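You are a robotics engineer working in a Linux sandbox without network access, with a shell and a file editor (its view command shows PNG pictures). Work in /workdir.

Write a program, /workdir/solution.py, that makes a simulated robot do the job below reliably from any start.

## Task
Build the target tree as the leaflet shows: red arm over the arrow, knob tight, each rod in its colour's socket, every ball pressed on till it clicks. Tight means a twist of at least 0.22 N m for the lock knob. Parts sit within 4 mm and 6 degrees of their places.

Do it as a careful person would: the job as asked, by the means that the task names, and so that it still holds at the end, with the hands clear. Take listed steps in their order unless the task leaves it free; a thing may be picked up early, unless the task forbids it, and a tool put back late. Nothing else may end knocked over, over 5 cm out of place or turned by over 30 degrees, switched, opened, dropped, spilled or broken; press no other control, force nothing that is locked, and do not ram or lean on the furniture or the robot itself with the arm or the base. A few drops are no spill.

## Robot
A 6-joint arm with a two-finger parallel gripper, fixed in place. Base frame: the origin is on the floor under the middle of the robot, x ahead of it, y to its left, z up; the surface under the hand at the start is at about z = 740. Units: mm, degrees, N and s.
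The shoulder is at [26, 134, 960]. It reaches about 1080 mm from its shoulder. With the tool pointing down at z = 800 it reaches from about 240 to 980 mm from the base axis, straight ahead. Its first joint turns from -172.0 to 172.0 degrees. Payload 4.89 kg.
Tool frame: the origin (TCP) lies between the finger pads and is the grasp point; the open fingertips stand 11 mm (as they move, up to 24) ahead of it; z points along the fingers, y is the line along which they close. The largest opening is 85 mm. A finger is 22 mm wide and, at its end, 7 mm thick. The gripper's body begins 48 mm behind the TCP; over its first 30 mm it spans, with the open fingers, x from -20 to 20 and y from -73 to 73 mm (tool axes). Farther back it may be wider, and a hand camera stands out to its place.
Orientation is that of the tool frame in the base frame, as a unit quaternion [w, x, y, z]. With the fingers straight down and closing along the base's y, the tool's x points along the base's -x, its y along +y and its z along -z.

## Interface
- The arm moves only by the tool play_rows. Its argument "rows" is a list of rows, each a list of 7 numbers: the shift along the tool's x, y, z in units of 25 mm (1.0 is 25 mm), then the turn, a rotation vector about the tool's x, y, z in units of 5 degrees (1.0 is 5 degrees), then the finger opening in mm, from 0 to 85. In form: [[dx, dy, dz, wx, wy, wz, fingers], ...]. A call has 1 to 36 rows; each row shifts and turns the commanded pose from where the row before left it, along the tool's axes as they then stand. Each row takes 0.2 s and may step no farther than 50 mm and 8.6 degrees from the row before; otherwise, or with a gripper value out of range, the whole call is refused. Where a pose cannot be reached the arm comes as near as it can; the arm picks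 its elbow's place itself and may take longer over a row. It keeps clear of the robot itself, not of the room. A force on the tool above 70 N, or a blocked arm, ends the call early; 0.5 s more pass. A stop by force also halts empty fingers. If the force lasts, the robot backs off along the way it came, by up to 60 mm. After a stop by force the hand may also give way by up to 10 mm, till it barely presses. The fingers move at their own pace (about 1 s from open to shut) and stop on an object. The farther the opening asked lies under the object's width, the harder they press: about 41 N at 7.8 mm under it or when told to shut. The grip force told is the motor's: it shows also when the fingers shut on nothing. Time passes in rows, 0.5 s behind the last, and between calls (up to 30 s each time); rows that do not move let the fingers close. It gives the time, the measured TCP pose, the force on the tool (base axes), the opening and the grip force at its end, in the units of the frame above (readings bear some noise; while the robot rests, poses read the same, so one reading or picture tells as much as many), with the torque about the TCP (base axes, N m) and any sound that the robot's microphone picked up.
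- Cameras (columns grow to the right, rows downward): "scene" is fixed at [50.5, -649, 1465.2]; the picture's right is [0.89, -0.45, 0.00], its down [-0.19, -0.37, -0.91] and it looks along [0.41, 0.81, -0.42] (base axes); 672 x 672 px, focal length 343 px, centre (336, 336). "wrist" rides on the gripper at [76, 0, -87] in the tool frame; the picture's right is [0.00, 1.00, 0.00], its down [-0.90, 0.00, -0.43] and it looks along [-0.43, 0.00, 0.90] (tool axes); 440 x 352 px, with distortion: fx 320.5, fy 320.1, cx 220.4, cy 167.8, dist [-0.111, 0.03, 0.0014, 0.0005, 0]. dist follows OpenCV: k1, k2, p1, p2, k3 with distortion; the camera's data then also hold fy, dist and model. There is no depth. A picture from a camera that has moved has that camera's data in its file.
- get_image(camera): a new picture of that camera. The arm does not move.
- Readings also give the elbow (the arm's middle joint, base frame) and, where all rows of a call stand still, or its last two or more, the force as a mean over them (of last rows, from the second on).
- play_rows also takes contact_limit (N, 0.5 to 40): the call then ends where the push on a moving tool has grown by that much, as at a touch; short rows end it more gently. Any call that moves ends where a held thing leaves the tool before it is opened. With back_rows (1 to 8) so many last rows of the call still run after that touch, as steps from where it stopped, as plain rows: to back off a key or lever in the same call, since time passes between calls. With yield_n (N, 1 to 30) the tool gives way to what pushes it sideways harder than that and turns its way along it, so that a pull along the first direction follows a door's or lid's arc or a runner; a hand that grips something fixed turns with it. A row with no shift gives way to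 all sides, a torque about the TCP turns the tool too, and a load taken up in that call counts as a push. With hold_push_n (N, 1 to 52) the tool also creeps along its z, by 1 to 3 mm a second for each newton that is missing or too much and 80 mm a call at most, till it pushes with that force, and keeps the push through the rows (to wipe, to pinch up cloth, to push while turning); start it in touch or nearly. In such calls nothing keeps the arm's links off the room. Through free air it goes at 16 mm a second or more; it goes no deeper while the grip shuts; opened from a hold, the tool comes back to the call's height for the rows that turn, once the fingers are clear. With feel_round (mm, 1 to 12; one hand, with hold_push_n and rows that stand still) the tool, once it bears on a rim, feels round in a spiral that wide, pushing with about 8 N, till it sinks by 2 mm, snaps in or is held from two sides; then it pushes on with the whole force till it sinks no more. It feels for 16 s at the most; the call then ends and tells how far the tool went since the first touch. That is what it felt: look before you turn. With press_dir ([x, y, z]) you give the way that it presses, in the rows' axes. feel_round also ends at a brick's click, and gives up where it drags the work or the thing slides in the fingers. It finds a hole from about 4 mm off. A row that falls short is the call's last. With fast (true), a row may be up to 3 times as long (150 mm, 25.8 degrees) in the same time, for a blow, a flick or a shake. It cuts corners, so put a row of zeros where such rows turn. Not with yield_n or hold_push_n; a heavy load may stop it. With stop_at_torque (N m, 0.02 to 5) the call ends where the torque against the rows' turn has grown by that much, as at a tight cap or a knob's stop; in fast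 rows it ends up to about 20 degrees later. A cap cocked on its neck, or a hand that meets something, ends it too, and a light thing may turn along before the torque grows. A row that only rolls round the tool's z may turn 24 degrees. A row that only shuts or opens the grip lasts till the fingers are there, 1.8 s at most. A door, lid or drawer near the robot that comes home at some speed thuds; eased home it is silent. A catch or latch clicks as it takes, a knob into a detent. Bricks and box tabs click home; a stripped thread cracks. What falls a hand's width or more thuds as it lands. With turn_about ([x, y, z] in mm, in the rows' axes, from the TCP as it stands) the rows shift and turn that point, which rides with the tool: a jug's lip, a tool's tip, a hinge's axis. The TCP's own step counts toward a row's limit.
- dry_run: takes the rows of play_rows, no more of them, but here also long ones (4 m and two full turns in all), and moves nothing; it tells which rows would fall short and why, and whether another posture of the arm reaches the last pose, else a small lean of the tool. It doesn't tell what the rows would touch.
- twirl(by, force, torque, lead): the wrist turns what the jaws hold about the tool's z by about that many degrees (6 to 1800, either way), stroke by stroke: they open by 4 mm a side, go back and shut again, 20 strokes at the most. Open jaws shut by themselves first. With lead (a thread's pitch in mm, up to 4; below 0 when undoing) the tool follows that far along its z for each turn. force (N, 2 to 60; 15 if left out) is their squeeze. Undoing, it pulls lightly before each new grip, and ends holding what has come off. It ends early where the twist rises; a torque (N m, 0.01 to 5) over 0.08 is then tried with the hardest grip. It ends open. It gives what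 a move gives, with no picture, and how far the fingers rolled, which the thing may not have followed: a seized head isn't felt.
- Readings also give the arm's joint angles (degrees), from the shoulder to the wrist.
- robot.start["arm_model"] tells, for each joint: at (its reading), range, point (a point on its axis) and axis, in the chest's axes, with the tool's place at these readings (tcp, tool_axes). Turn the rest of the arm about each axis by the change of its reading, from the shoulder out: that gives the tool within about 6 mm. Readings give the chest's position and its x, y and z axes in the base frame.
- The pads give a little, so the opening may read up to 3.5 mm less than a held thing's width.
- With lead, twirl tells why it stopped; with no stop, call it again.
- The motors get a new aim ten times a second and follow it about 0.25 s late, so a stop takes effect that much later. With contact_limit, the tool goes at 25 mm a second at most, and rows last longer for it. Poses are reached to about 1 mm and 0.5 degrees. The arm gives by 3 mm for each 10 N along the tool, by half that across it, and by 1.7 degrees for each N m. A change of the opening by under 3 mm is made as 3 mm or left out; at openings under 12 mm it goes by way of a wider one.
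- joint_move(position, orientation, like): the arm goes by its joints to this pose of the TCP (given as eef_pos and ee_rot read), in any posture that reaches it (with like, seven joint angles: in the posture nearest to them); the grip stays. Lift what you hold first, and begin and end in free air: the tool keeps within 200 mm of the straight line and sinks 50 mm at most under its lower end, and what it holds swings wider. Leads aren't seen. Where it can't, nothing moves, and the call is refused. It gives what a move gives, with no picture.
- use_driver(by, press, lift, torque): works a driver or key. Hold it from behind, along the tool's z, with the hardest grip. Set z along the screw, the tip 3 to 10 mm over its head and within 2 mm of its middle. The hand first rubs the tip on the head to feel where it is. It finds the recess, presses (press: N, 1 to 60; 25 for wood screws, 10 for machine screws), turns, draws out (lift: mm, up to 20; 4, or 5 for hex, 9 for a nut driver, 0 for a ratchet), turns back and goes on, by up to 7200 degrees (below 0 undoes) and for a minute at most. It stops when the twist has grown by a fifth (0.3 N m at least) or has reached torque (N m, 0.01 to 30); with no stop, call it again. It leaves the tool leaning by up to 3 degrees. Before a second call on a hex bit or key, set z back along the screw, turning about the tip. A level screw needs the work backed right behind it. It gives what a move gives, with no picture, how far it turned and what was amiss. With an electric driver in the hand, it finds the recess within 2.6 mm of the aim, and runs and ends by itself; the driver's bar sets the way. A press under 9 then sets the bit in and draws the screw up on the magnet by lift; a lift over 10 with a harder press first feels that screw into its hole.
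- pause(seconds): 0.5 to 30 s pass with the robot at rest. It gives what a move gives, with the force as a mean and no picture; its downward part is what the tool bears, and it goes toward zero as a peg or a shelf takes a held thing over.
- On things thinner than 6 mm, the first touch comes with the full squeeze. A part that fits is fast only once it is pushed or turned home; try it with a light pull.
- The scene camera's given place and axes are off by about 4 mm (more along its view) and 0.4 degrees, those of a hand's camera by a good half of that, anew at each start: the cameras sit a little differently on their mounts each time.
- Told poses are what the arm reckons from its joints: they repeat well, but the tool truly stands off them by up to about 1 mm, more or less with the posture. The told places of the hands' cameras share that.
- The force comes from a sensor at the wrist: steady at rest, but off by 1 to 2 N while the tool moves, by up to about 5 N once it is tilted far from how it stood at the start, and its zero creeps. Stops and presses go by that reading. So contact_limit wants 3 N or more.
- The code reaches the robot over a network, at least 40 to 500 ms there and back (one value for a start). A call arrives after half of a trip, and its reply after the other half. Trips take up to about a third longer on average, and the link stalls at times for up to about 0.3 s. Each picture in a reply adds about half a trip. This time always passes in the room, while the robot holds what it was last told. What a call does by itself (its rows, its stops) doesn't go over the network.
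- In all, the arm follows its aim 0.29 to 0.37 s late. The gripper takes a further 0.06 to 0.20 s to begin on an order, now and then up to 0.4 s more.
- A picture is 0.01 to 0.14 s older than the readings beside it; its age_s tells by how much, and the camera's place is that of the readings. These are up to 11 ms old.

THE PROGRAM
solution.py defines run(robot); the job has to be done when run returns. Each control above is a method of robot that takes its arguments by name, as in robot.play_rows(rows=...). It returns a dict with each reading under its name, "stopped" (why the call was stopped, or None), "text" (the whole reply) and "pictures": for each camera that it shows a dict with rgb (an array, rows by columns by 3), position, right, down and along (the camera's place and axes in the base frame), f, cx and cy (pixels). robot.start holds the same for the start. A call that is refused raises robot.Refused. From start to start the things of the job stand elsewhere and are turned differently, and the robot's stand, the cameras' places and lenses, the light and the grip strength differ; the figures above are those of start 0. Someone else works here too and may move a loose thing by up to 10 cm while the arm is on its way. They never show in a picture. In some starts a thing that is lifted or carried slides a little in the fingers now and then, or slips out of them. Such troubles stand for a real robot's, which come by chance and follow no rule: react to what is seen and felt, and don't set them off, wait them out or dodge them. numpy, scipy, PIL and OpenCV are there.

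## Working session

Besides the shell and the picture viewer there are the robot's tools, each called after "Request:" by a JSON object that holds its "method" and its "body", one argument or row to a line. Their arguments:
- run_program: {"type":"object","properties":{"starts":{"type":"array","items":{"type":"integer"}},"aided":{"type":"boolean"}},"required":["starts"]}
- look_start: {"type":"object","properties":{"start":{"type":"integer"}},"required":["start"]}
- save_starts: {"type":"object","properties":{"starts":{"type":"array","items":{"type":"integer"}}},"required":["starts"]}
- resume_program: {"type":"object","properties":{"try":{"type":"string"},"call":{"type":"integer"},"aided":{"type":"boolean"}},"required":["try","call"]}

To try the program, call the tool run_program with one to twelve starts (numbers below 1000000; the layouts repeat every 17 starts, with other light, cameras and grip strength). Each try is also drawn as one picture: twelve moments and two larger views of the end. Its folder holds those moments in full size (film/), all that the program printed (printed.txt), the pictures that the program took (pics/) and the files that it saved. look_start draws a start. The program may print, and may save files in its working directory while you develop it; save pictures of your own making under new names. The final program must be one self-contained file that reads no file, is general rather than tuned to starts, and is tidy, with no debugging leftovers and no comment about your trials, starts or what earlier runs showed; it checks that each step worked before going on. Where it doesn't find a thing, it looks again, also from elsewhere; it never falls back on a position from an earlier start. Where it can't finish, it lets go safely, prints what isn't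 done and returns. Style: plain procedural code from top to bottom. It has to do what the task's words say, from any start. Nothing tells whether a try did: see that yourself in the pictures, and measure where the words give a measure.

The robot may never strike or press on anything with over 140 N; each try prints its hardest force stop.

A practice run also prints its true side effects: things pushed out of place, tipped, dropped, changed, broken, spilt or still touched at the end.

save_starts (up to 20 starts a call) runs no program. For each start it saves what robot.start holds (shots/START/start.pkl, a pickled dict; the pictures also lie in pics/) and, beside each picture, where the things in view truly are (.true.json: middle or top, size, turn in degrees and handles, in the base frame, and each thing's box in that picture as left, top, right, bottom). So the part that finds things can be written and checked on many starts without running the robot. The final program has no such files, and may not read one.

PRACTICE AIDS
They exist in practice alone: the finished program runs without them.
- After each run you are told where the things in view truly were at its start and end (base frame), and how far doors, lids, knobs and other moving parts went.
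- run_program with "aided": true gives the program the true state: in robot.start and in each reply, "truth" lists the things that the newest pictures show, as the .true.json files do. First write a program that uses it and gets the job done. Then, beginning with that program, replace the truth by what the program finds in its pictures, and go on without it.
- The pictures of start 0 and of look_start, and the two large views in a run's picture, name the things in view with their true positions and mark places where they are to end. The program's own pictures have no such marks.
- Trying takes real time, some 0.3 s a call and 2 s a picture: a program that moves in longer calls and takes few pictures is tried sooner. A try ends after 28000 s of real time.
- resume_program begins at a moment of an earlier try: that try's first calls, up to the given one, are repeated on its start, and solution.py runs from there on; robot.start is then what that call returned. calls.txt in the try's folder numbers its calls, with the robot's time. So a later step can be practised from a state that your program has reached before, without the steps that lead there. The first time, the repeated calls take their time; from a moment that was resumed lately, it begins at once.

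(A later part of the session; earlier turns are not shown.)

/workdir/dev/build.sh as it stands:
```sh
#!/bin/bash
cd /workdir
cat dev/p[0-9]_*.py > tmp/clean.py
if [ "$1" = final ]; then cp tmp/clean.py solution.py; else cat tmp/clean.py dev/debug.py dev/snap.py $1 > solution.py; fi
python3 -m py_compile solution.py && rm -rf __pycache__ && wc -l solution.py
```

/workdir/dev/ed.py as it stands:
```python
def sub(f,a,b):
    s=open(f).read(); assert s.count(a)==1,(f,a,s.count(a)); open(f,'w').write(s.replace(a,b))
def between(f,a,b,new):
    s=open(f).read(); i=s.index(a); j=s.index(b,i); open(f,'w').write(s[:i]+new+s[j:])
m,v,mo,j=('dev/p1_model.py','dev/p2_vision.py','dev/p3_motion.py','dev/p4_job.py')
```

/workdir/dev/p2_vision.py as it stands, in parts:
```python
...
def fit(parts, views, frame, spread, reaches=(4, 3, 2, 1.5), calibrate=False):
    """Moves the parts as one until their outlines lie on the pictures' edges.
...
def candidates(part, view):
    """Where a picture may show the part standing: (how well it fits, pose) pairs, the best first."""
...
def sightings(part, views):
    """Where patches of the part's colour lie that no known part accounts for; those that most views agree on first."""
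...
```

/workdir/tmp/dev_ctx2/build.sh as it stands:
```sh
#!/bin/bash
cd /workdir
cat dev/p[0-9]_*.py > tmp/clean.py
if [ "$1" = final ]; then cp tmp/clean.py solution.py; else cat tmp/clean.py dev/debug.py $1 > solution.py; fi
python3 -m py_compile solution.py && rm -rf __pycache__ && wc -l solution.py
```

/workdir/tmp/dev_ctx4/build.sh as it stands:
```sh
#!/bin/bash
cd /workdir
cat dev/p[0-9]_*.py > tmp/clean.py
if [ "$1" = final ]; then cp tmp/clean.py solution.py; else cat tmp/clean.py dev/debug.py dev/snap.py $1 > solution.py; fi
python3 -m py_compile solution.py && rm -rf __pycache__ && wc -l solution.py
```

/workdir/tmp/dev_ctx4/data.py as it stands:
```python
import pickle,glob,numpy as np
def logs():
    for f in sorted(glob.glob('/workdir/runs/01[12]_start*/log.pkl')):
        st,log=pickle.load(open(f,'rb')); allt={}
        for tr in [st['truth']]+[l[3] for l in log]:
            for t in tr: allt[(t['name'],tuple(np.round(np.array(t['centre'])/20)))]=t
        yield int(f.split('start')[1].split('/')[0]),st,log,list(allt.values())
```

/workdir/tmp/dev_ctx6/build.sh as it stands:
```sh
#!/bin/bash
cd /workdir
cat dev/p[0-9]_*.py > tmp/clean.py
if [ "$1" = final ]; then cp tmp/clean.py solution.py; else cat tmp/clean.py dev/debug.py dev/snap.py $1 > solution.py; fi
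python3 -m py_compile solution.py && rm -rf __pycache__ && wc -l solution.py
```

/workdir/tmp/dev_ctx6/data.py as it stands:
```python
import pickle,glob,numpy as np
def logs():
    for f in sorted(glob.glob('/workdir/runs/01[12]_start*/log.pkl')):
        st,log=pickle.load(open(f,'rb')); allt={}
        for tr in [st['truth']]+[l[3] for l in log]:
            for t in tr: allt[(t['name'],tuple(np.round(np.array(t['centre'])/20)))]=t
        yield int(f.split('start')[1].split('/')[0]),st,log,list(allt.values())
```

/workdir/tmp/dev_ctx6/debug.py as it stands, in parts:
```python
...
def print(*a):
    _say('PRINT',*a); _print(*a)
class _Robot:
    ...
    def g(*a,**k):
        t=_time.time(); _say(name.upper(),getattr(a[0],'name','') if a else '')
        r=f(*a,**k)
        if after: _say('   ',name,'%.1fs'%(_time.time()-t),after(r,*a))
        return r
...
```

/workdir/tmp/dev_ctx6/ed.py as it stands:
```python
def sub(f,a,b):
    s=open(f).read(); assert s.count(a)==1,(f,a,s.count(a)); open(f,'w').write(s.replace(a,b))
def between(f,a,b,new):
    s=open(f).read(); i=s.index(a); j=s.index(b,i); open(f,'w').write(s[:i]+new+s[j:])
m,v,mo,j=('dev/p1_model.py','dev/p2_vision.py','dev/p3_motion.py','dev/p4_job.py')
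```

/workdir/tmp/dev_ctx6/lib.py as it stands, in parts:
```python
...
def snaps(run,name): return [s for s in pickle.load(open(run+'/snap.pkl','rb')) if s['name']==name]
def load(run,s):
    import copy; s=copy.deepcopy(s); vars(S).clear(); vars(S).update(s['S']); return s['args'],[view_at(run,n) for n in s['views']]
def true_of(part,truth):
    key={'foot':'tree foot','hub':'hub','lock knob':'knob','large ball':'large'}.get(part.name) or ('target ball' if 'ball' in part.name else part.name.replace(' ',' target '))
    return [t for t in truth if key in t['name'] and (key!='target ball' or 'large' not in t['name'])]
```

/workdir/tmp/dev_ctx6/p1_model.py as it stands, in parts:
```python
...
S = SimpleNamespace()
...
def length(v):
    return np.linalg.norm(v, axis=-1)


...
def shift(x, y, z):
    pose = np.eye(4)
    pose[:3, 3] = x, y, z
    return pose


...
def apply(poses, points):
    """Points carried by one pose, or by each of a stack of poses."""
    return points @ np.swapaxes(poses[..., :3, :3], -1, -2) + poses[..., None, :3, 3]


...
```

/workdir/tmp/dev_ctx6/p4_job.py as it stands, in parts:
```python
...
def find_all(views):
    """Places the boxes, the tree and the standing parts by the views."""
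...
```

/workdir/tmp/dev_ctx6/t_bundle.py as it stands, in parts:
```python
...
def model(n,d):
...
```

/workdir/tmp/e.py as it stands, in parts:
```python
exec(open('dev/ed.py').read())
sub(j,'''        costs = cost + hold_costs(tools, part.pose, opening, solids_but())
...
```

```bash
cd /workdir; cat > dev/t_all.py <<'E'
exec(open('/workdir/dev/lib.py').read())
# python3 dev/t_all.py RUNS: find_all against truth for balls (first and last surveys)
def find_part(part, views):
    best, place = 0.55, None; part.sc=None
    for view in views:
        for score, pose in candidates(part, view)[:3]:
            part.pose = pose; s0=score
            s1=fit([part], views, shift(*pose[:3, 3]), (4, 4, 0, 0, 0, 3), (3, 1.5))[0]; score = (score + s1) / 2
            if score > best:
                best, place = score, part.pose; part.sc=(round(float(s0),2),round(float(s1),2))
        if best > 0.85:
            break
    part.pose = place
    return place is not None
good=[]
for run in sys.argv[1:]:
    ss=snaps(run,'find_all')
    for s in [ss[i] for i in sorted({0,len(ss)//2,len(ss)-1})]:
        _,views=load(run,s); t0=time.time(); find_all(views); dt=time.time()-t0
        tr=list({(t['name'],tuple(np.round(np.array(t['centre'])/6))):t for v in views for t in v.truth}.values()); out=[]
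        for p in S.parts:
            if p.built: continue
            ts=true_of(p,tr)
            if p.pose is not None:
                c=apply(p.pose,p.model[:,:3]).mean(0); d=min([length((c-t['centre'])[:2]) for t in ts],default=999)
                if d>12: out.append('FALSE %s %s %s'%(p.name[:12],p.pose[:2,3].round(),p.sc))
                elif p.kind=='ball': good.append((*p.sc,run[-2:],s['n']))
        for p in S.parts:
            if p.built or p.pose is not None or p.kind!='ball': continue
            have=[apply(q.pose,q.model[:1,:3])[0] for q in S.parts if q.pose is not None and q.kind=='ball']
            ts=[t for t in true_of(p,tr) if min([length((h-t['centre'])[:2]) for h in have],default=99)>14 and t['centre'][2]>700]
            sg=sightings(p,views)
            out.append('MISS %s %s'%(p.name[:12],[(t['centre'],t['tilt'],[i for i,q in enumerate(sg) if length(q-t['centre'])<20],len(sg)) for t in ts]))
        if out: print(run[-2:],s['n'],'%.0fs'%dt,out,flush=True)
print(len(good),sorted(good,key=lambda g:g[1])[:12],sorted(good,key=lambda g:g[0]+g[1])[:12])
E
ls runs | tr '\n' ' '; (OMP_NUM_THREADS=1 timeout 570 python3 dev/t_all.py runs/018_start* > tmp/o0.txt 2>&1 &) ; OMP_NUM_THREADS=1 timeout 570 python3 dev/t_all.py runs/017_start* runs/016_start* > tmp/o1.txt 2>&1; sleep 5; cat tmp/o0.txt tmp/o1.txt
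```

```text
002_start4 003_start4 004_start4 005_start4 006_start4 007_start4 008_start4 009_start4 010_start4 011_start17 011_start18 011_start19 012_start20 012_start21 012_start22 012_start23 012_start24 012_start25 012_start26 012_start28 012_start29 012_start31 012_start32 012_start33 013_start17 014_start18 014_start19 014_start20 014_start21 015_start19 015_start20 015_start21 015_start22 015_start23 015_start24 016_start25 016_start26 016_start27 016_start28 016_start29 016_start30 017_start34 017_start35 017_start36 017_start37 017_start38 017_start39 017_start40 017_start41 018_start42 018_start43 018_start44 018_start45 018_start46 018_start47 018_start48 018_start49 018_start50 44 537 3s ['MISS ball for the [([893.0, 228.0, 780.0], 0, [0], 5)]']
44 802 4s ['MISS ball for the [([893.0, 228.0, 780.0], 0, [0], 10)]']
45 227 12s ['FALSE large ball [607. 146.] (0.65, 0.49)', 'MISS ball for the []']
45 405 9s ['MISS large ball [([571.0, 346.0, 777.0], 118, [1], 11)]']
49 172 7s ['MISS large ball [([683.0, 433.0, 879.0], 36, [0], 11)]']
49 309 9s ['MISS large ball [([683.0, 433.0, 879.0], 36, [0], 12)]']
129 [(0.94, 0.4, '43', 466), (0.96, 0.51, '43', 632), (0.94, 0.51, '47', 362), (0.82, 0.55, '42', 686), (0.84, 0.56, '42', 686), (0.82, 0.57, '43', 466), (0.98, 0.59, '47', 653), (1.0, 0.64, '45', 17), (1.0, 0.7, '50', 185), (1.0, 0.72, '45', 17), (0.99, 0.72, '50', 17), (0.97, 0.72, '50', 17)] [(0.94, 0.4, '43', 466), (0.82, 0.55, '42', 686), (0.82, 0.57, '43', 466), (0.84, 0.56, '42', 686), (0.94, 0.51, '47', 362), (0.96, 0.51, '43', 632), (0.98, 0.59, '47', 653), (1.0, 0.64, '45', 17), (0.97, 0.72, '50', 17), (0.97, 0.72, '50', 185), (1.0, 0.7, '50', 185), (0.99, 0.72, '50', 17)]
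ball as standing 8']
41 311 ['orange target rod [803.0, 189.0, 747.0] sighting 0 of 2']
35 291 6s ['FALSE blue rod [622. 346.] (0.77, 0.34)']
41 518 4s ['MISS ball for the []']
41 671 4s ['FALSE ball for the [611. 246.] (0.69, 0.54)']
30 161 5s ['FALSE lock knob [ 522. 1147.] (0.6, 0.63)']
208 [(1.0, 0.42, '36', 457), (1.0, 0.48, '28', 181), (0.83, 0.53, '34', 574), (0.98, 0.55, '40', 565), (0.84, 0.57, '28', 295), (0.98, 0.57, '30', 17), (1.0, 0.58, '37', 895), (1.0, 0.58, '40', 17), (1.0, 0.59, '40', 17), (1.0, 0.62, '27', 17), (1.0, 0.63, '30', 17), (0.98, 0.64, '40', 17)] [(0.83, 0.53, '34', 574), (0.84, 0.57, '28', 295), (1.0, 0.42, '36', 457), (1.0, 0.48, '28', 181), (0.98, 0.55, '40', 565), (0.98, 0.57, '30', 17), (1.0, 0.58, '37', 895), (1.0, 0.58, '40', 17), (1.0, 0.59, '40', 17), (0.98, 0.64, '40', 17), (1.0, 0.62, '27', 17), (1.0, 0.63, '30', 17)]
```

```bash
cd /workdir; sed -i "s/elif p.kind=='ball': good.append((\*p.sc,run\[-2:\],s\['n'\]))/elif p.kind!='ball': good.append((*p.sc,p.name,run[-2:],s['n']))/" dev/t_all.py; sed -i "s/^    return place is not None/    if part.kind in('foot','tree'): good.append((*(part.sc or (0,0)),part.name,run[-2:],s['n']))\n    return place is not None/" dev/t_all.py; sed -i 's/sorted(good,key=lambda g:g\[1\])\[:12\],//' dev/t_all.py;  (OMP_NUM_THREADS=1 timeout 570 python3 dev/t_all.py runs/018_start* > tmp/o0.txt 2>&1 &) ; OMP_NUM_THREADS=1 timeout 570 python3 dev/t_all.py runs/017_start* runs/016_start* > tmp/o1.txt 2>&1; sleep 5; tail -n1 tmp/o0.txt tmp/o1.txt
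```

```text
==> tmp/o0.txt <==
138 [(0.98, 0.54, 'foot', '50', 17), (0.77, 0.76, 'yellow rod', '50', 90), (0.78, 0.78, 'blue rod', '47', 17), (0.9, 0.66, 'hub', '50', 17), (0.88, 0.69, 'blue rod', '50', 17), (0.89, 0.68, 'hub', '47', 17), (0.81, 0.77, 'blue rod', '42', 17), (0.88, 0.7, 'hub', '43', 17), (0.87, 0.71, 'tree', '43', 466), (0.95, 0.63, 'foot', '50', 185), (0.9, 0.69, 'yellow rod', '45', 17), (0.93, 0.67, 'lock knob', '50', 185)]

==> tmp/o1.txt <==
216 [(0.89, 0.48, 'hub', '40', 17), (0.84, 0.65, 'foot', '40', 17), (0.9, 0.59, 'hub', '30', 17), (0.8, 0.72, 'foot', '30', 17), (0.94, 0.6, 'blue rod', '40', 17), (0.93, 0.61, 'red rod', '30', 17), (0.92, 0.63, 'lock knob', '40', 17), (0.93, 0.62, 'hub', '27', 17), (0.91, 0.65, 'yellow rod', '40', 17), (0.9, 0.67, 'red rod', '40', 253), (0.89, 0.68, 'hub', '41', 17), (0.94, 0.64, 'lock knob', '41', 17)]
```

```bash
cd /workdir; python3 - <<'E'
exec(open('dev/ed.py').read())
sub(v,"    best, place = 0.55, None\n","    best, place = 0.63 if S.calibrated else 0.55, None\n")
E
dev/build.sh
```

```text
1529 solution.py
```

Request:
{"method": "run_program", "body": {
  "starts": [51,52,53,54,55,56,57,58,59,60,61,62],
  "aided": true
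}}

```text
start 51: the program ran to its end; ended at 708 s after 299 calls; force stops 0; side effects: none; picture: runs/019_start51/film.png
truly, at the start (base frame, mm): target tree foot middle [517.0, 455.0, 784.0], turned -67.0 degrees; five-arm hub middle [352.0, 617.0, 757.0], turned -168.0 degrees; red target rod middle [775.0, 420.0, 778.0], turned -37.0 degrees; blue target rod middle [883.0, 340.0, 800.0], turned -37.0 degrees; yellow target rod middle [739.0, 447.0, 785.0], turned -37.0 degrees; green target rod middle [811.0, 394.0, 808.0], turned -37.0 degrees; orange target rod middle [847.0, 367.0, 793.0], turned -37.0 degrees; lock knob middle [448.0, 691.0, 764.0], turned -125.0 degrees; target ball middle [845.0, 184.0, 756.0], turned 155.0 degrees; target ball middle [656.0, 402.0, 756.0], turned -158.0 degrees; target ball middle [891.0, 441.0, 756.0], turned 113.0 degrees; target ball middle [640.0, 200.0, 756.0], turned 88.0 degrees; target ball middle [592.0, 326.0, 756.0], turned -22.0 degrees; large target ball middle [553.0, 282.0, 761.0], turned -31.0 degrees
truly, at the end (base frame, mm): target tree foot middle [517.0, 455.0, 784.0], turned -67.0 degrees; five-arm hub middle [513.0, 453.0, 802.0], turned -67.0 degrees; red target rod middle [465.0, 433.0, 827.0], turned -28.0 degrees; blue target rod middle [522.0, 388.0, 846.0], turned -25.0 degrees; yellow target rod middle [575.0, 441.0, 833.0], turned -36.0 degrees; green target rod middle [554.0, 515.0, 853.0], turned -15.0 degrees; orange target rod middle [475.0, 503.0, 840.0], turned 0.0 degrees; lock knob middle [517.0, 455.0, 841.0], turned -51.0 degrees; target ball middle [572.0, 546.0, 916.0], turned 178.0 degrees; target ball middle [446.0, 425.0, 864.0],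 turned -153.0 degrees; target ball middle [525.0, 356.0, 903.0], turned 75.0 degrees; target ball middle [457.0, 525.0, 890.0], turned 139.0 degrees; target ball middle [599.0, 435.0, 877.0], turned -16.0 degrees; large target ball middle [517.0, 455.0, 878.0], turned -18.0 degrees; target tree leaflet middle [774.0, 694.0, 873.0], turned -50.0 degrees; ball holder middle [728.0, 262.0, 745.0], turned -45.0 degrees
[slid] ball for the green rod [-1.2  0.2  2.3 -0.  -0.2  0.2]
built 13 of 13; sim 708 s, real 902 s, calls 299

start 52: the program ran to its end; ended at 799 s after 315 calls; force stops 0; side effects: none; picture: runs/019_start52/film.png
truly, at the start (base frame, mm): target tree foot middle [609.0, 506.0, 784.0], turned -100.0 degrees; five-arm hub middle [413.0, 726.0, 757.0], turned -32.0 degrees; red target rod middle [807.0, 372.0, 778.0], turned -41.0 degrees; blue target rod middle [908.0, 282.0, 800.0], turned -41.0 degrees; yellow target rod middle [773.0, 401.0, 785.0], turned -41.0 degrees; green target rod middle [841.0, 342.0, 808.0], turned -41.0 degrees; orange target rod middle [874.0, 312.0, 793.0], turned -41.0 degrees; lock knob middle [320.0, 542.0, 764.0], turned 108.0 degrees; target ball middle [814.0, 118.0, 756.0], turned 175.0 degrees; target ball middle [678.0, 183.0, 756.0], turned 61.0 degrees; target ball middle [558.0, 320.0, 756.0], turned 73.0 degrees; target ball middle [487.0, 349.0, 756.0], turned -101.0 degrees; target ball middle [588.0, 360.0, 756.0], turned -120.0 degrees; large target ball middle [673.0, 386.0, 761.0], turned -44.0 degrees; ball holder middle [728.0, 262.0, 745.0], turned -45.0 degrees
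truly, at the end (base frame, mm): target tree foot middle [608.0, 506.0, 784.0], turned -100.0 degrees; five-arm hub middle [604.0, 507.0, 802.0], turned -99.0 degrees; red target rod middle [553.0, 515.0, 827.0], turned -10.0 degrees; blue target rod middle [578.0, 446.0, 846.0], turned -13.0 degrees; yellow target rod middle [651.0, 464.0, 833.0], turned -38.0 degrees; green target rod middle [672.0, 538.0, 853.0], turned -28.0 degrees; orange target rod middle [598.0, 569.0, 840.0], turned 2.0 degrees; lock knob middle [608.0, 506.0, 841.0], turned 176.0 degrees; target ball middle [704.0, 554.0, 916.0], turned -149.0 degrees; target ball middle [563.0, 418.0, 903.0], turned 86.0 degrees; target ball middle [669.0, 447.0, 877.0], turned 66.0 degrees; target ball middle [532.0, 518.0, 864.0], turned -90.0 degrees; target ball middle [594.0, 597.0, 890.0], turned -107.0 degrees; large target ball middle [608.0, 506.0, 878.0], turned -39.0 degrees; target tree leaflet middle [808.0, 610.0, 873.0], turned -47.0 degrees; ball holder middle [728.0, 262.0, 745.0], turned -45.0 degrees
built 13 of 13; sim 799 s, real 980 s, calls 315

start 53: the program ran to its end; ended at 727 s after 332 calls; force stops 0; side effects: none; picture: runs/019_start53/film.png
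truly, at the start (base frame, mm): target tree foot middle [525.0, 377.0, 784.0], turned 179.0 degrees; five-arm hub middle [327.0, 440.0, 757.0], turned -26.0 degrees; red target rod middle [743.0, 220.0, 778.0], turned -38.0 degrees; blue target rod middle [850.0, 137.0, 800.0], turned -38.0 degrees; yellow target rod middle [708.0, 248.0, 785.0], turned -38.0 degrees; green target rod middle [779.0, 192.0, 808.0], turned -38.0 degrees; orange target rod middle [815.0, 165.0, 793.0], turned -38.0 degrees; lock knob middle [490.0, 200.0, 764.0], turned -113.0 degrees; target ball middle [797.0, 20.0, 756.0], turned -136.0 degrees; target ball middle [460.0, 148.0, 756.0], turned -33.0 degrees; target ball middle [733.0, 35.0, 756.0], turned 121.0 degrees; target ball middle [681.0, 332.0, 756.0], turned 80.0 degrees; target ball middle [979.0, 190.0, 756.0], turned -137.0 degrees; large target ball middle [896.0, 51.0, 761.0], turned -179.0 degrees; ball holder middle [658.0, 120.0, 745.0], turned -45.0 degrees; rod holder middle [779.0, 192.0, 752.0], turned -38.0 degrees
truly, at the end (base frame, mm): target tree foot middle [448.0, 348.0, 784.0], turned -180.0 degrees; five-arm hub middle [448.0, 352.0, 802.0], turned -180.0 degrees; red target rod middle [448.0, 404.0, 827.0], turned 5.0 degrees; blue target rod middle [384.0, 368.0, 846.0], turned 10.0 degrees; yellow target rod middle [413.0, 299.0, 833.0], turned -33.0 degrees; green target rod middle [490.0, 290.0, 853.0], turned -48.0 degrees; orange target rod middle [509.0, 368.0, 840.0], turned -16.0 degrees; lock knob middle [448.0, 348.0, 841.0], turned -6.0 degrees; target ball middle [353.0, 378.0, 903.0], turned -77.0 degrees; target ball middle [447.0, 425.0, 864.0], turned 7.0 degrees; target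 ball middle [535.0, 376.0, 890.0], turned 157.0 degrees; target ball middle [399.0, 279.0, 877.0], turned 68.0 degrees; target ball middle [511.0, 262.0, 916.0], turned -138.0 degrees; large target ball middle [448.0, 348.0, 878.0], turned -139.0 degrees; ball holder middle [658.0, 120.0, 745.0], turned -45.0 degrees; target tree leaflet middle [765.0, 559.0, 873.0], turned -49.0 degrees
the foot is not where it was seen
built 13 of 13; sim 727 s, real 922 s, calls 332

start 54: the program ran to its end; ended at 840 s after 359 calls; force stops 0; side effects: none; picture: runs/019_start54/film.png
truly, at the start (base frame, mm): target tree foot middle [522.0, 447.0, 784.0], turned 77.0 degrees; five-arm hub middle [383.0, 674.0, 757.0], turned -56.0 degrees; red target rod middle [861.0, 309.0, 778.0], turned -40.0 degrees; blue target rod middle [965.0, 222.0, 800.0], turned -40.0 degrees; yellow target rod middle [826.0, 337.0, 785.0], turned -40.0 degrees; green target rod middle [896.0, 280.0, 808.0], turned -40.0 degrees; orange target rod middle [930.0, 251.0, 793.0], turned -40.0 degrees; lock knob middle [710.0, 539.0, 764.0], turned -131.0 degrees; target ball middle [996.0, 454.0, 756.0], turned 32.0 degrees; target ball middle [632.0, 284.0, 756.0], turned -90.0 degrees; target ball middle [916.0, 92.0, 756.0], turned -5.0 degrees; target ball middle [670.0, 166.0, 756.0], turned 148.0 degrees; target ball middle [714.0, 437.0, 756.0], turned -113.0 degrees; large target ball middle [749.0, 99.0, 761.0], turned 132.0 degrees; ball holder middle [764.0, 226.0, 745.0], turned -45.0 degrees
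truly, at the end (base frame, mm): target tree foot middle [522.0, 447.0, 784.0], turned 77.0 degrees; five-arm hub middle [527.0, 446.0, 802.0], turned 78.0 degrees; red target rod middle [578.0, 435.0, 827.0], turned -37.0 degrees; blue target rod middle [556.0, 505.0, 846.0], turned 8.0 degrees; yellow target rod middle [482.0, 492.0, 833.0], turned 1.0 degrees; green target rod middle [458.0, 418.0, 853.0], turned -25.0 degrees; orange target rod middle [530.0, 384.0, 840.0], turned -28.0 degrees; lock knob middle [522.0, 447.0, 841.0], turned -47.0 degrees; target ball middle [572.0, 533.0, 903.0], turned 10.0 degrees; target ball middle [466.0, 510.0, 877.0], turned -48.0 degrees; target ball middle [533.0, 356.0, 890.0], turned 7.0 degrees; target ball middle [425.0, 404.0, 916.0], turned 178.0 degrees; target ball middle [598.0, 431.0, 864.0], turned -115.0 degrees; large target ball middle [522.0, 447.0, 878.0], turned 170.0 degrees; target tree leaflet middle [795.0, 657.0, 873.0], turned -42.0 degrees; ball holder middle [764.0, 226.0, 745.0], turned -45.0 degrees
the orange rod is not where it was seen
[slid] red rod [-0.4  1.1  1.6  0.1  0.4  0.2]
built 13 of 13; sim 840 s, real 997 s, calls 359

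start 55: the program ran to its end; ended at 701 s after 326 calls; force stops 0; side effects: none; picture: runs/019_start55/film.png
truly, at the start (base frame, mm): target tree foot middle [507.0, 320.0, 784.0], turned 52.0 degrees; five-arm hub middle [350.0, 431.0, 757.0], turned 117.0 degrees; red target rod middle [767.0, 249.0, 778.0], turned -41.0 degrees; blue target rod middle [868.0, 160.0, 800.0], turned -41.0 degrees; yellow target rod middle [733.0, 278.0, 785.0], turned -41.0 degrees; green target rod middle [800.0, 219.0, 808.0], turned -41.0 degrees; orange target rod middle [834.0, 190.0, 793.0], turned -41.0 degrees; lock knob middle [531.0, 525.0, 764.0], turned 46.0 degrees; target ball middle [925.0, 246.0, 756.0], turned -81.0 degrees; target ball middle [575.0, 445.0, 756.0], turned -113.0 degrees; target ball middle [645.0, 464.0, 756.0], turned -101.0 degrees; target ball middle [589.0, 241.0, 756.0], turned 63.0 degrees; target ball middle [1015.0, 225.0, 756.0], turned -128.0 degrees; large target ball middle [642.0, 314.0, 761.0], turned 47.0 degrees
truly, at the end (base frame, mm): target tree foot middle [507.0, 320.0, 784.0], turned 51.0 degrees; five-arm hub middle [511.0, 318.0, 802.0], turned 54.0 degrees; red target rod middle [553.0, 287.0, 827.0], turned -58.0 degrees; blue target rod middle [562.0, 360.0, 846.0], turned -13.0 degrees; yellow target rod middle [488.0, 378.0, 833.0], turned -3.0 degrees; green target rod middle [436.0, 320.0, 853.0], turned -19.0 degrees; orange target rod middle [487.0, 260.0, 840.0], turned -37.0 degrees; lock knob middle [507.0, 320.0, 841.0], turned 115.0 degrees; target ball middle [401.0, 320.0, 916.0], turned -68.0 degrees; target ball middle [481.0, 401.0, 877.0], turned -30.0 degrees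; target ball middle [569.0, 275.0, 864.0], turned -121.0 degrees; target ball middle [479.0, 233.0, 890.0], turned -8.0 degrees; target ball middle [587.0, 379.0, 903.0], turned -111.0 degrees; large target ball middle [507.0, 320.0, 878.0], turned 80.0 degrees; ball holder middle [693.0, 156.0, 745.0], turned -45.0 degrees; rod holder middle [800.0, 219.0, 752.0], turned -41.0 degrees
the large ball is not where it was seen
built 13 of 13; sim 701 s, real 860 s, calls 326

start 56: the program ran to its end; ended at 676 s after 307 calls; force stops 0; side effects: none; picture: runs/019_start56/film.png
truly, at the start (base frame, mm): target tree foot middle [505.0, 329.0, 784.0], turned -114.0 degrees; five-arm hub middle [326.0, 465.0, 757.0], turned 141.0 degrees; red target rod middle [745.0, 218.0, 778.0], turned -47.0 degrees; blue target rod middle [837.0, 119.0, 800.0], turned -47.0 degrees; yellow target rod middle [714.0, 251.0, 785.0], turned -47.0 degrees; green target rod middle [776.0, 185.0, 808.0], turned -47.0 degrees; orange target rod middle [807.0, 152.0, 793.0], turned -47.0 degrees; lock knob middle [360.0, 305.0, 764.0], turned -147.0 degrees; target ball middle [474.0, 187.0, 756.0], turned -14.0 degrees; target ball middle [567.0, 63.0, 756.0], turned 168.0 degrees; target ball middle [734.0, 14.0, 756.0], turned -63.0 degrees; target ball middle [603.0, 427.0, 756.0], turned -132.0 degrees; target ball middle [563.0, 198.0, 756.0], turned -67.0 degrees; large target ball middle [637.0, 290.0, 761.0], turned -97.0 degrees; ball holder middle [658.0, 120.0, 745.0], turned -45.0 degrees; rod holder middle [776.0, 185.0, 752.0], turned -47.0 degrees
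truly, at the end (base frame, mm): target tree foot middle [505.0, 330.0, 784.0], turned -114.0 degrees; five-arm hub middle [501.0, 331.0, 802.0], turned -114.0 degrees; red target rod middle [454.0, 352.0, 827.0], turned -17.0 degrees; blue target rod middle [460.0, 279.0, 846.0], turned -28.0 degrees; yellow target rod middle [536.0, 278.0, 833.0], turned -51.0 degrees; green target rod middle [575.0, 345.0, 853.0], turned -30.0 degrees; orange target rod middle [512.0, 393.0, 840.0], turned -9.0 degrees; lock knob middle [505.0, 330.0, 841.0], turned -61.0 degrees; target ball middle [548.0, 257.0, 877.0], turned -10.0 degrees; target ball middle [439.0, 256.0, 903.0], turned -178.0 degrees; target ball middle [609.0, 352.0, 916.0], turned -40.0 degrees; target ball middle [435.0, 360.0, 864.0], turned -65.0 degrees; target ball middle [515.0, 421.0, 890.0], turned -73.0 degrees; large target ball middle [505.0, 330.0, 878.0], turned -89.0 degrees; target tree leaflet middle [789.0, 509.0, 873.0], turned -46.0 degrees; ball holder middle [658.0, 120.0, 745.0], turned -45.0 degrees
built 13 of 13; sim 676 s, real 851 s, calls 307

start 57: the program ran to its end; ended at 807 s after 322 calls; force stops 0; side effects: none; picture: runs/019_start57/film.png
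truly, at the start (base frame, mm): target tree foot middle [592.0, 467.0, 784.0], turned -54.0 degrees; five-arm hub middle [440.0, 683.0, 757.0], turned -157.0 degrees; blue target rod middle [901.0, 263.0, 800.0], turned -37.0 degrees; yellow target rod middle [757.0, 372.0, 785.0], turned -37.0 degrees; green target rod middle [829.0, 318.0, 808.0], turned -37.0 degrees; orange target rod middle [865.0, 290.0, 793.0], turned -37.0 degrees; lock knob middle [526.0, 317.0, 764.0], turned -96.0 degrees; target ball middle [713.0, 442.0, 756.0], turned -21.0 degrees; target ball middle [709.0, 65.0, 756.0], turned -2.0 degrees; target ball middle [422.0, 418.0, 756.0], turned 125.0 degrees; target ball middle [896.0, 128.0, 756.0], turned -75.0 degrees; target ball middle [567.0, 267.0, 756.0], turned -60.0 degrees; large target ball middle [778.0, 110.0, 761.0], turned 157.0 degrees; ball holder middle [693.0, 226.0, 745.0], turned -45.0 degrees
truly, at the end (base frame, mm): target tree foot middle [592.0, 467.0, 784.0], turned -54.0 degrees; five-arm hub middle [588.0, 464.0, 802.0], turned -54.0 degrees; red target rod middle [546.0, 434.0, 827.0], turned -30.0 degrees; blue target rod middle [613.0, 403.0, 846.0], turned -19.0 degrees; yellow target rod middle [652.0, 467.0, 833.0], turned -37.0 degrees; green target rod middle [614.0, 535.0, 853.0], turned -14.0 degrees; orange target rod middle [540.0, 504.0, 840.0], turned -3.0 degrees; lock knob middle [592.0, 467.0, 841.0], turned 14.0 degrees; target ball middle [517.0, 520.0, 890.0], turned -70.0 degrees; target ball middle [623.0, 373.0, 903.0], turned 15.0 degrees; target ball middle [530.0, 421.0, 864.0], turned 121.0 degrees; target ball middle [624.0, 569.0, 916.0], turned -35.0 degrees; target ball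 middle [676.0, 467.0, 877.0], turned -35.0 degrees; large target ball middle [592.0, 467.0, 878.0], turned -177.0 degrees; target tree leaflet middle [801.0, 581.0, 873.0], turned -47.0 degrees; ball holder middle [693.0, 226.0, 745.0], turned -45.0 degrees
the ball for the yellow rod is not where it was seen
built 13 of 13; sim 806 s, real 944 s, calls 322

start 58: the program ran to its end; ended at 721 s after 328 calls; force stops 0; side effects: none; picture: runs/019_start58/film.png
truly, at the start (base frame, mm): target tree foot middle [625.0, 486.0, 784.0], turned -145.0 degrees; five-arm hub middle [346.0, 502.0, 757.0], turned 66.0 degrees; red target rod middle [817.0, 303.0, 778.0], turned -48.0 degrees; blue target rod middle [908.0, 204.0, 800.0], turned -48.0 degrees; yellow target rod middle [787.0, 337.0, 785.0], turned -48.0 degrees; green target rod middle [847.0, 270.0, 808.0], turned -48.0 degrees; orange target rod middle [877.0, 237.0, 793.0], turned -48.0 degrees; lock knob middle [541.0, 559.0, 764.0], turned -29.0 degrees; target ball middle [990.0, 337.0, 756.0], turned -63.0 degrees; target ball middle [414.0, 418.0, 756.0], turned -73.0 degrees; target ball middle [625.0, 170.0, 756.0], turned 88.0 degrees; target ball middle [609.0, 313.0, 756.0], turned 99.0 degrees; target ball middle [559.0, 330.0, 756.0], turned 49.0 degrees; large target ball middle [694.0, 317.0, 761.0], turned -61.0 degrees
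truly, at the end (base frame, mm): target tree foot middle [625.0, 486.0, 784.0], turned -145.0 degrees; five-arm hub middle [622.0, 490.0, 802.0], turned -145.0 degrees; red target rod middle [593.0, 532.0, 827.0], turned -6.0 degrees; blue target rod middle [560.0, 466.0, 846.0], turned -16.0 degrees; yellow target rod middle [624.0, 426.0, 833.0], turned -28.0 degrees; green target rod middle [692.0, 463.0, 853.0], turned -37.0 degrees; orange target rod middle [663.0, 537.0, 840.0], turned -20.0 degrees; lock knob middle [625.0, 486.0, 841.0], turned 62.0 degrees; target ball middle [581.0, 549.0, 864.0], turned -64.0 degrees; target ball middle [530.0, 458.0, 903.0], turned 113.0 degrees; target ball middle [623.0, 401.0, 877.0], turned 97.0 degrees; target ball middle [681.0, 559.0, 890.0], turned 63.0 degrees; large target ball middle [625.0, 486.0, 878.0], turned -98.0 degrees; target tree leaflet middle [819.0, 598.0, 873.0], turned -39.0 degrees; ball holder middle [696.0, 223.0, 745.0], turned -47.0 degrees; rod holder middle [847.0, 271.0, 752.0], turned -48.0 degrees
[slid] hub [-0.4  0.6 -0.2  0.1 -0.6  3.9]
[slid] yellow rod [ 0.3  1.4 -1.   0.7 -0.5  0.1]
[slid] red rod [ 1.9  1.4 -3.3  0.5 -2.4  2. ]
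[slid] red rod [-2.2 -0.8  5.   0.1  2.4 -0.4]
built 13 of 13; sim 721 s, real 925 s, calls 328

start 59: the program ran to its end; ended at 720 s after 333 calls; force stops 0; side effects: none; picture: runs/019_start59/film.png
truly, at the start (base frame, mm): target tree foot middle [534.0, 497.0, 784.0], turned -49.0 degrees; five-arm hub middle [347.0, 640.0, 757.0], turned -169.0 degrees; blue target rod middle [826.0, 240.0, 800.0], turned -48.0 degrees; yellow target rod middle [705.0, 373.0, 785.0], turned -48.0 degrees; green target rod middle [765.0, 306.0, 808.0], turned -48.0 degrees; orange target rod middle [795.0, 273.0, 793.0], turned -48.0 degrees; lock knob middle [497.0, 613.0, 764.0], turned -88.0 degrees; target ball middle [800.0, 124.0, 756.0], turned -125.0 degrees; target ball middle [936.0, 341.0, 756.0], turned 165.0 degrees; target ball middle [519.0, 343.0, 756.0], turned 74.0 degrees; target ball middle [692.0, 97.0, 756.0], turned 126.0 degrees; target ball middle [421.0, 411.0, 756.0], turned 159.0 degrees; large target ball middle [689.0, 468.0, 761.0], turned -142.0 degrees
truly, at the end (base frame, mm): target tree foot middle [534.0, 497.0, 784.0], turned -49.0 degrees; five-arm hub middle [531.0, 494.0, 802.0], turned -49.0 degrees; red target rod middle [492.0, 460.0, 827.0], turned -27.0 degrees; blue target rod middle [560.0, 435.0, 846.0], turned -19.0 degrees; yellow target rod middle [594.0, 502.0, 833.0], turned -28.0 degrees; green target rod middle [551.0, 566.0, 853.0], turned -17.0 degrees; orange target rod middle [480.0, 530.0, 840.0], turned -3.0 degrees; lock knob middle [534.0, 497.0, 841.0], turned -23.0 degrees; target ball middle [456.0, 544.0, 890.0], turned -71.0 degrees; target ball middle [559.0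, 600.0, 916.0], turned -160.0 degrees; target ball middle [618.0, 503.0, 877.0], turned 81.0 degrees; target ball middle [573.0, 405.0, 903.0], turned 152.0 degrees; target ball middle [476.0, 446.0, 864.0], turned 156.0 degrees; large target ball middle [534.0, 497.0, 878.0], turned -131.0 degrees; target tree leaflet middle [752.0, 667.0, 873.0], turned -37.0 degrees; ball holder middle [658.0, 262.0, 745.0], turned -45.0 degrees
the hub is not where it was seen
built 13 of 13; sim 720 s, real 955 s, calls 333

start 60: the program ran to its end; ended at 1166 s after 504 calls; force stops 0; side effects: none; picture: runs/019_start60/film.png
truly, at the start (base frame, mm): target tree foot middle [571.0, 364.0, 784.0], turned 148.0 degrees; five-arm hub middle [504.0, 551.0, 757.0], turned -52.0 degrees; red target rod middle [821.0, 298.0, 778.0], turned -41.0 degrees; blue target rod middle [924.0, 210.0, 800.0], turned -41.0 degrees; yellow target rod middle [787.0, 327.0, 785.0], turned -41.0 degrees; green target rod middle [855.0, 269.0, 808.0], turned -41.0 degrees; orange target rod middle [889.0, 239.0, 793.0], turned -41.0 degrees; lock knob middle [438.0, 448.0, 764.0], turned 64.0 degrees; target ball middle [662.0, 421.0, 756.0], turned 91.0 degrees; target ball middle [847.0, 118.0, 756.0], turned -68.0 degrees; target ball middle [657.0, 298.0, 756.0], turned 24.0 degrees; target ball middle [695.0, 486.0, 756.0], turned 140.0 degrees; target ball middle [596.0, 229.0, 756.0], turned -46.0 degrees; large target ball middle [844.0, 7.0, 761.0], turned 142.0 degrees
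truly, at the end (base frame, mm): target tree foot middle [571.0, 364.0, 784.0], turned 148.0 degrees; five-arm hub middle [574.0, 368.0, 802.0], turned 147.0 degrees; red target rod middle [602.0, 412.0, 827.0], turned -15.0 degrees; blue target rod middle [529.0, 416.0, 846.0], turned 13.0 degrees; yellow target rod middle [515.0, 342.0, 833.0], turned -32.0 degrees; green target rod middle [575.0, 293.0, 853.0], turned -44.0 degrees; orange target rod middle [633.0, 348.0, 840.0], turned -38.0 degrees; lock knob middle [571.0, 364.0, 841.0], turned 36.0 degrees; target ball middle [660.0, 341.0, 890.0], turned -112.0 degrees; target ball middle [577.0, 258.0, 916.0], turned -62.0 degrees; target ball middle [613.0, 429.0, 864.0], turned -96.0 degrees; target ball middle [509.0, 441.0, 903.0], turned -177.0 degrees; target ball middle [492.0, 334.0, 877.0], turned -57.0 degrees; large target ball middle [571.0, 364.0, 878.0], turned 180.0 degrees; ball holder middle [728.0, 191.0, 745.0], turned -45.0 degrees; rod holder middle [855.0, 269.0, 752.0], turned -41.0 degrees
the hub slipped out of the fingers
the lock knob slipped out of the fingers
[slid] lock knob [ 0.6  0.4 -0.7  0.   1.4 -3.9]
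built 13 of 13; sim 1166 s, real 1255 s, calls 504

start 61: the program ran to its end; ended at 646 s after 300 calls; force stops 0; side effects: none; picture: runs/019_start61/film.png
truly, at the start (base frame, mm): target tree foot middle [539.0, 332.0, 784.0], turned 134.0 degrees; five-arm hub middle [456.0, 524.0, 757.0], turned 151.0 degrees; red target rod middle [808.0, 330.0, 778.0], turned -41.0 degrees; blue target rod middle [910.0, 241.0, 800.0], turned -41.0 degrees; yellow target rod middle [774.0, 360.0, 785.0], turned -41.0 degrees; green target rod middle [842.0, 301.0, 808.0], turned -41.0 degrees; orange target rod middle [876.0, 271.0, 793.0], turned -41.0 degrees; lock knob middle [546.0, 463.0, 764.0], turned 22.0 degrees; target ball middle [749.0, 41.0, 756.0], turned 109.0 degrees; target ball middle [873.0, 106.0, 756.0], turned -19.0 degrees; target ball middle [1011.0, 229.0, 756.0], turned 48.0 degrees; target ball middle [607.0, 267.0, 756.0], turned 18.0 degrees; target ball middle [646.0, 293.0, 756.0], turned -43.0 degrees; large target ball middle [671.0, 381.0, 761.0], turned -53.0 degrees; ball holder middle [728.0, 191.0, 745.0], turned -45.0 degrees; rod holder middle [842.0, 301.0, 752.0], turned -41.0 degrees
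truly, at the end (base frame, mm): target tree foot middle [539.0, 332.0, 784.0], turned 134.0 degrees; five-arm hub middle [542.0, 335.0, 802.0], turned 131.0 degrees; red target rod middle [581.0, 369.0, 827.0], turned -32.0 degrees; blue target rod middle [512.0, 394.0, 846.0], turned 5.0 degrees; yellow target rod middle [479.0, 327.0, 833.0], turned -22.0 degrees; green target rod middle [523.0, 263.0, 853.0], turned -44.0 degrees; orange target rod middle [594.0, 299.0, 840.0], turned -52.0 degrees; lock knob middle [539.0, 332.0, 841.0], turned 104.0 degrees; target ball middle [500.0, 423.0, 903.0], turned 166.0 degrees; target ball middle [618.0, 285.0, 890.0], turned 0.0 degrees; target ball middle [516.0, 228.0, 916.0], turned 37.0 degrees; target ball middle [597.0, 383.0, 864.0], turned -49.0 degrees; target ball middle [455.0, 325.0, 877.0], turned -138.0 degrees; large target ball middle [539.0, 332.0, 878.0], turned -49.0 degrees; ball holder middle [728.0, 191.0, 745.0], turned -45.0 degrees; rod holder middle [842.0, 301.0, 752.0], turned -41.0 degrees
built 13 of 13; sim 646 s, real 855 s, calls 300

start 62: the program ran to its end; ended at 725 s after 325 calls; force stops 0; side effects: none; picture: runs/019_start62/film.png
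truly, at the start (base frame, mm): target tree foot middle [543.0, 376.0, 784.0], turned 82.0 degrees; five-arm hub middle [416.0, 502.0, 757.0], turned -26.0 degrees; red target rod middle [818.0, 278.0, 778.0], turned -42.0 degrees; blue target rod middle [918.0, 188.0, 800.0], turned -42.0 degrees; yellow target rod middle [785.0, 308.0, 785.0], turned -42.0 degrees; green target rod middle [852.0, 248.0, 808.0], turned -42.0 degrees; orange target rod middle [885.0, 218.0, 793.0], turned -42.0 degrees; lock knob middle [531.0, 533.0, 764.0], turned 92.0 degrees; target ball middle [717.0, 377.0, 756.0], turned -134.0 degrees; target ball middle [610.0, 149.0, 756.0], turned 68.0 degrees; target ball middle [743.0, 47.0, 756.0], turned -52.0 degrees; target ball middle [876.0, 330.0, 756.0], turned 62.0 degrees; target ball middle [980.0, 404.0, 756.0], turned -105.0 degrees; large target ball middle [620.0, 273.0, 761.0], turned -56.0 degrees
truly, at the end (base frame, mm): target tree foot middle [543.0, 376.0, 784.0], turned 82.0 degrees; five-arm hub middle [547.0, 376.0, 802.0], turned 81.0 degrees; red target rod middle [599.0, 368.0, 827.0], turned -38.0 degrees; blue target rod middle [573.0, 437.0, 846.0], turned -2.0 degrees; yellow target rod middle [500.0, 419.0, 833.0], turned -10.0 degrees; green target rod middle [480.0, 344.0, 853.0], turned -22.0 degrees; orange target rod middle [553.0, 313.0, 840.0], turned -30.0 degrees; lock knob middle [543.0, 376.0, 841.0], turned 166.0 degrees; target ball middle [619.0, 364.0, 864.0], turned -150.0 degrees; target ball middle [587.0, 465.0, 903.0], turned 105.0 degrees; target ball middle [558.0, 286.0, 890.0], turned -42.0 degrees; target ball middle [483.0, 436.0, 877.0], turned 85.0 degrees; target ball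 middle [448.0, 328.0, 916.0], turned -107.0 degrees; large target ball middle [543.0, 376.0, 878.0], turned -42.0 degrees; ball holder middle [728.0, 191.0, 745.0], turned -45.0 degrees; target tree leaflet middle [734.0, 663.0, 873.0], turned -53.0 degrees
the large ball is not where it was seen
built 13 of 13; sim 725 s, real 908 s, calls 325
```

```bash
cd /workdir; for r in runs/019_*; do echo "$r snaps $(grep -c snap $r/debug.txt) | $(grep -i 'twist' $r/debug.txt | cut -c1-60 | tr '\n' ' ')"; done; grep -i 'twist' runs/019_start51/debug.txt; python3 - <<'E'
import pickle,glob
for r in sorted(glob.glob('runs/019_*'))[:12]:
    log=pickle.load(open(r+'/log.pkl','rb'))[1]
    tw=[l for l in log if l[0]=='twirl']
    print(r[-2:],[(l[2]['wrist_torque'],l[2]['text'].split('\n')[-1][-150:] if r[-1]=='1' else '') for l in tw][-1], max(max(abs(x) for x in l[2]['ft_force']) for l in log if 'ft_force' in l[2]))
E
grep -h -B3 "left the tool" runs/01[4-9]_*/debug.txt | grep -v 'fit #' | cut -c1-150 | tail -60
```

```text
runs/019_start51 snaps 6 |   #69 mount 0 {'by': 1440, 'force': 15, 'lead': 1.25, 'torqu 
runs/019_start52 snaps 6 |   #77 mount 0 {'by': 1440, 'force': 15, 'lead': 1.25, 'torqu 
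runs/019_start53 snaps 6 |   #97 mount 0 {'by': 1440, 'force': 15, 'lead': 1.25, 'torqu 
runs/019_start54 snaps 6 |   #79 mount 0 {'by': 1440, 'force': 15, 'lead': 1.25, 'torqu 
runs/019_start55 snaps 6 |   #75 mount 0 {'by': 1440, 'force': 15, 'lead': 1.25, 'torqu 
runs/019_start56 snaps 6 |   #69 mount 0 {'by': 1440, 'force': 15, 'lead': 1.25, 'torqu 
runs/019_start57 snaps 6 |   #69 mount 0 {'by': 1440, 'force': 15, 'lead': 1.25, 'torqu 
runs/019_start58 snaps 6 |   #76 mount 0 {'by': 1440, 'force': 15, 'lead': 1.25, 'torqu 
runs/019_start59 snaps 6 |   #98 mount 0 {'by': 1440, 'force': 15, 'lead': 1.25, 'torqu 
runs/019_start60 snaps 6 |   #203 mount 0 {'by': 1440, 'force': 15, 'lead': 1.25, 'torq 
runs/019_start61 snaps 6 |   #69 mount 0 {'by': 1440, 'force': 15, 'lead': 1.25, 'torqu 
runs/019_start62 snaps 6 |   #69 mount 0 {'by': 1440, 'force': 15, 'lead': 1.25, 'torqu 
  #69 mount 0 {'by': 1440, 'force': 15, 'lead': 1.25, 'torque': 0.3} t 301.1 [517.2, 454.7, 854.3] F [0.9, -0.5, 0.0] o 41.2  mean force: [1.05, -0.61, -0.04] | fingers rolled: 106.0 | strokes: 3 | stopped: the twist at the wrist rose to the torque asked for
51 ([0.08, 0.13, -0.01], 'stopped: the twist at the wrist rose to the torque asked for') 16.6
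52 ([-0.09, -0.06, 0.0], '') 18.6
53 ([-0.17, -0.13, 0.0], '') 24.0
54 ([-0.05, 0.05, -0.02], '') 19.1
55 ([0.02, 0.02, -0.02], '') 19.7
56 ([0.06, 0.02, -0.02], '') 17.9
57 ([0.0, 0.02, -0.02], '') 17.3
58 ([-0.03, 0.01, 0.0], '') 18.5
59 ([-0.1, -0.01, 0.02], '') 25.6
60 ([0.12, 0.06, -0.01], '') 17.5
61 ([0.04, 0.01, 0.01], 'stopped: the twist at the wrist rose to the torque asked for') 25.6
62 ([0.12, -0.13, -0.03], '') 18.6
  #180 travel 13  t 499.9 [227.1, 635.3, 1079.6] F [0.3, 0.3, -0.3] o 14.0  
  #182 travel 7  t 503.1 [383.4, 479.5, 1080.3] F [0.4, 0.7, -0.5] o 14.0  
  #184 travel 7  t 505.5 [542.9, 322.7, 1080.4] F [0.0, 0.8, -0.1] o 14.0  
  #186 travel 7  t 507.3 [659.3, 210.9, 1080.2] F [0.4, 0.4, -0.1] o 0.0  heard: thud | stopped in row 5: the held thing left the tool; the commanded 
--
  #119 straight 1 {'contact_limit': 8} t 221.6 [416.4, 431.1, 761.8] F [-0.7, 1.8, 0.4] o 44.5  
  #120 set_fingers 1  t 223.2 [416.5, 431.1, 762.0] F [-0.6, 1.6, 0.5] o 27.6  mean force: [-0.66, 1.77, 0.37]
  #122 straight 5 {'contact_limit': 12} t 226.7 [416.6, 431.3, 801.7] F [-0.2, 1.0, 0.7] o 0.0  stopped in row 5: the held thing left the tool; the co
--
  #192 straight 5 {'contact_limit': 12} t 435.8 [266.8, 636.8, 814.6] F [-0.4, 0.6, -0.2] o 27.7  
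MOUNT lock knob
  #193 travel 16  t 437.0 [271.4, 633.8, 815.8] F [-0.4, 0.5, 0.0] o 0.0  stopped in row 1: the held thing left the tool; the commanded pose is now th
--
  #281 straight 5 {'contact_limit': 12} t 775.4 [896.3, 279.7, 873.3] F [-0.4, 0.7, 0.1] o 7.9  
MOUNT green rod
  #282 line_up 16  t 778.5 [572.1, 348.0, 924.4] F [-1.6, 0.3, 0.8] o 0.0  heard: thud | stopped in row 10: the held thing left the tool; the commande
--
  #322 straight 1 {'contact_limit': 8} t 870.5 [517.9, 297.2, 766.0] F [-2.5, 0.8, 1.4] o 29.9  
  #323 set_fingers 1  t 872.2 [517.9, 297.2, 765.9] F [-2.6, 0.7, 1.1] o 7.9  mean force: [-2.5, 0.65, 1.34]
  #325 straight 4 {'contact_limit': 12} t 876.5 [492.7, 289.4, 796.3] F [-2.3, 1.1, 1.0] o 0.0  stopped in row 4: the held thing left the tool; the co
--
  #589 straight 16 {'contact_limit': 4} t 1505.5 [587.7, 410.2, 873.3] F [1.9, -2.1, 3.8] o 10.8 seat[ 0.8 -0.  20.4] stopped in row 6: CONTACT
  #590 press 6 {'hold_push_n': 6} t 1507.7 [587.9, 410.1, 873.2] F [1.6, -1.9, 5.7] o 10.8 seat[ 0.9 -0.2 20.4] mean force: [1.47, -2.1, 5.38]
  #591 press 4 {'hold_push_n': 8, 'feel_round': 3} t 1519.4 [586.0, 409.0, 866.4] F [1.0, -2.2, 2.9] o 0.0 seat[ 2.7 -2.2 13.5] mean force: [4.74, -2.
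--
  #38 straight 4 {'contact_limit': 12} t 92.9 [441.9, 677.2, 816.9] F [0.5, -0.1, -2.1] o 31.9  
MOUNT hub
  #39 travel 18  t 94.8 [482.5, 619.6, 838.7] F [0.3, -0.2, -0.8] o 0.0  stopped in row 5: the held thing left the tool; the commanded pose is now the
--
  #406 straight 16 {'contact_limit': 4} t 1034.8 [459.1, 433.5, 855.0] F [-0.1, 0.7, 1.7] o 10.9 seat[ 0.   1.  19.3] stopped in row 6: CONTACT
  #407 press 6 {'hold_push_n': 6} t 1036.9 [459.1, 434.0, 855.0] F [-2.8, -1.4, 5.9] o 10.9 seat[-0.4  0.5 19.2] mean force: [-1.94, -1.1, 5.02]
  #408 press 4 {'hold_push_n': 8, 'feel_round': 3} t 1042.4 [457.2, 435.1, 851.2] F [0.8, 1.2, 0.2] o 0.0 seat[ 2.1 -1.3 16.1] mean force: [-2.58, -1.
--
    SLID [-0.  -0.1  1.7 -0.   0.9 -6.5] err[-0.1 -1.5 -1.5] tilt 90.5/90
  #158 straight 5 {'contact_limit': 12} t 342.3 [532.5, 603.7, 805.7] F [-0.4, 0.3, -3.0] o 28.1  
PUT_DOWN lock knob
  #159 travel 18  t 344.8 [450.3, 612.6, 802.0] F [-0.1, -0.8, -1.5] o 0.0  stopped in row 8: the held thing left the tool; the commanded pose is now 
--
  #35 straight 1 {'contact_limit': 8} t 74.2 [390.3, 589.8, 776.9] F [0.3, -0.5, 0.1] o 48.4  
  #36 set_fingers 1  t 75.8 [390.2, 589.8, 776.9] F [0.6, 0.0, 0.0] o 32.0  mean force: [0.13, -0.38, 0.3]
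  #38 straight 5 {'contact_limit': 12} t 78.2 [390.0, 589.5, 809.8] F [0.2, -0.3, -0.4] o 0.0  stopped in row 5: the held thing left the tool; the com
--
  #38 straight 5 {'contact_limit': 12} t 80.7 [507.5, 553.3, 817.2] F [0.5, 0.3, -2.2] o 31.9  
MOUNT hub
  #39 travel 25  t 82.3 [512.3, 539.5, 841.3] F [0.1, -0.2, -0.2] o 0.0  stopped in row 4: the held thing left the tool; the commanded pose is now the
--
  #106 straight 1 {'contact_limit': 8} t 217.5 [438.7, 447.1, 774.5] F [0.7, -0.7, 0.3] o 42.3  
  #107 set_fingers 1  t 219.0 [438.7, 447.1, 774.5] F [0.7, -0.5, -0.3] o 28.1  mean force: [0.5, -0.66, -0.23]
  #109 straight 4 {'contact_limit': 12} t 222.3 [438.8, 447.7, 804.3] F [0.7, -0.9, -0.3] o 13.9  stopped in row 4: the held thing left the tool; the 
```

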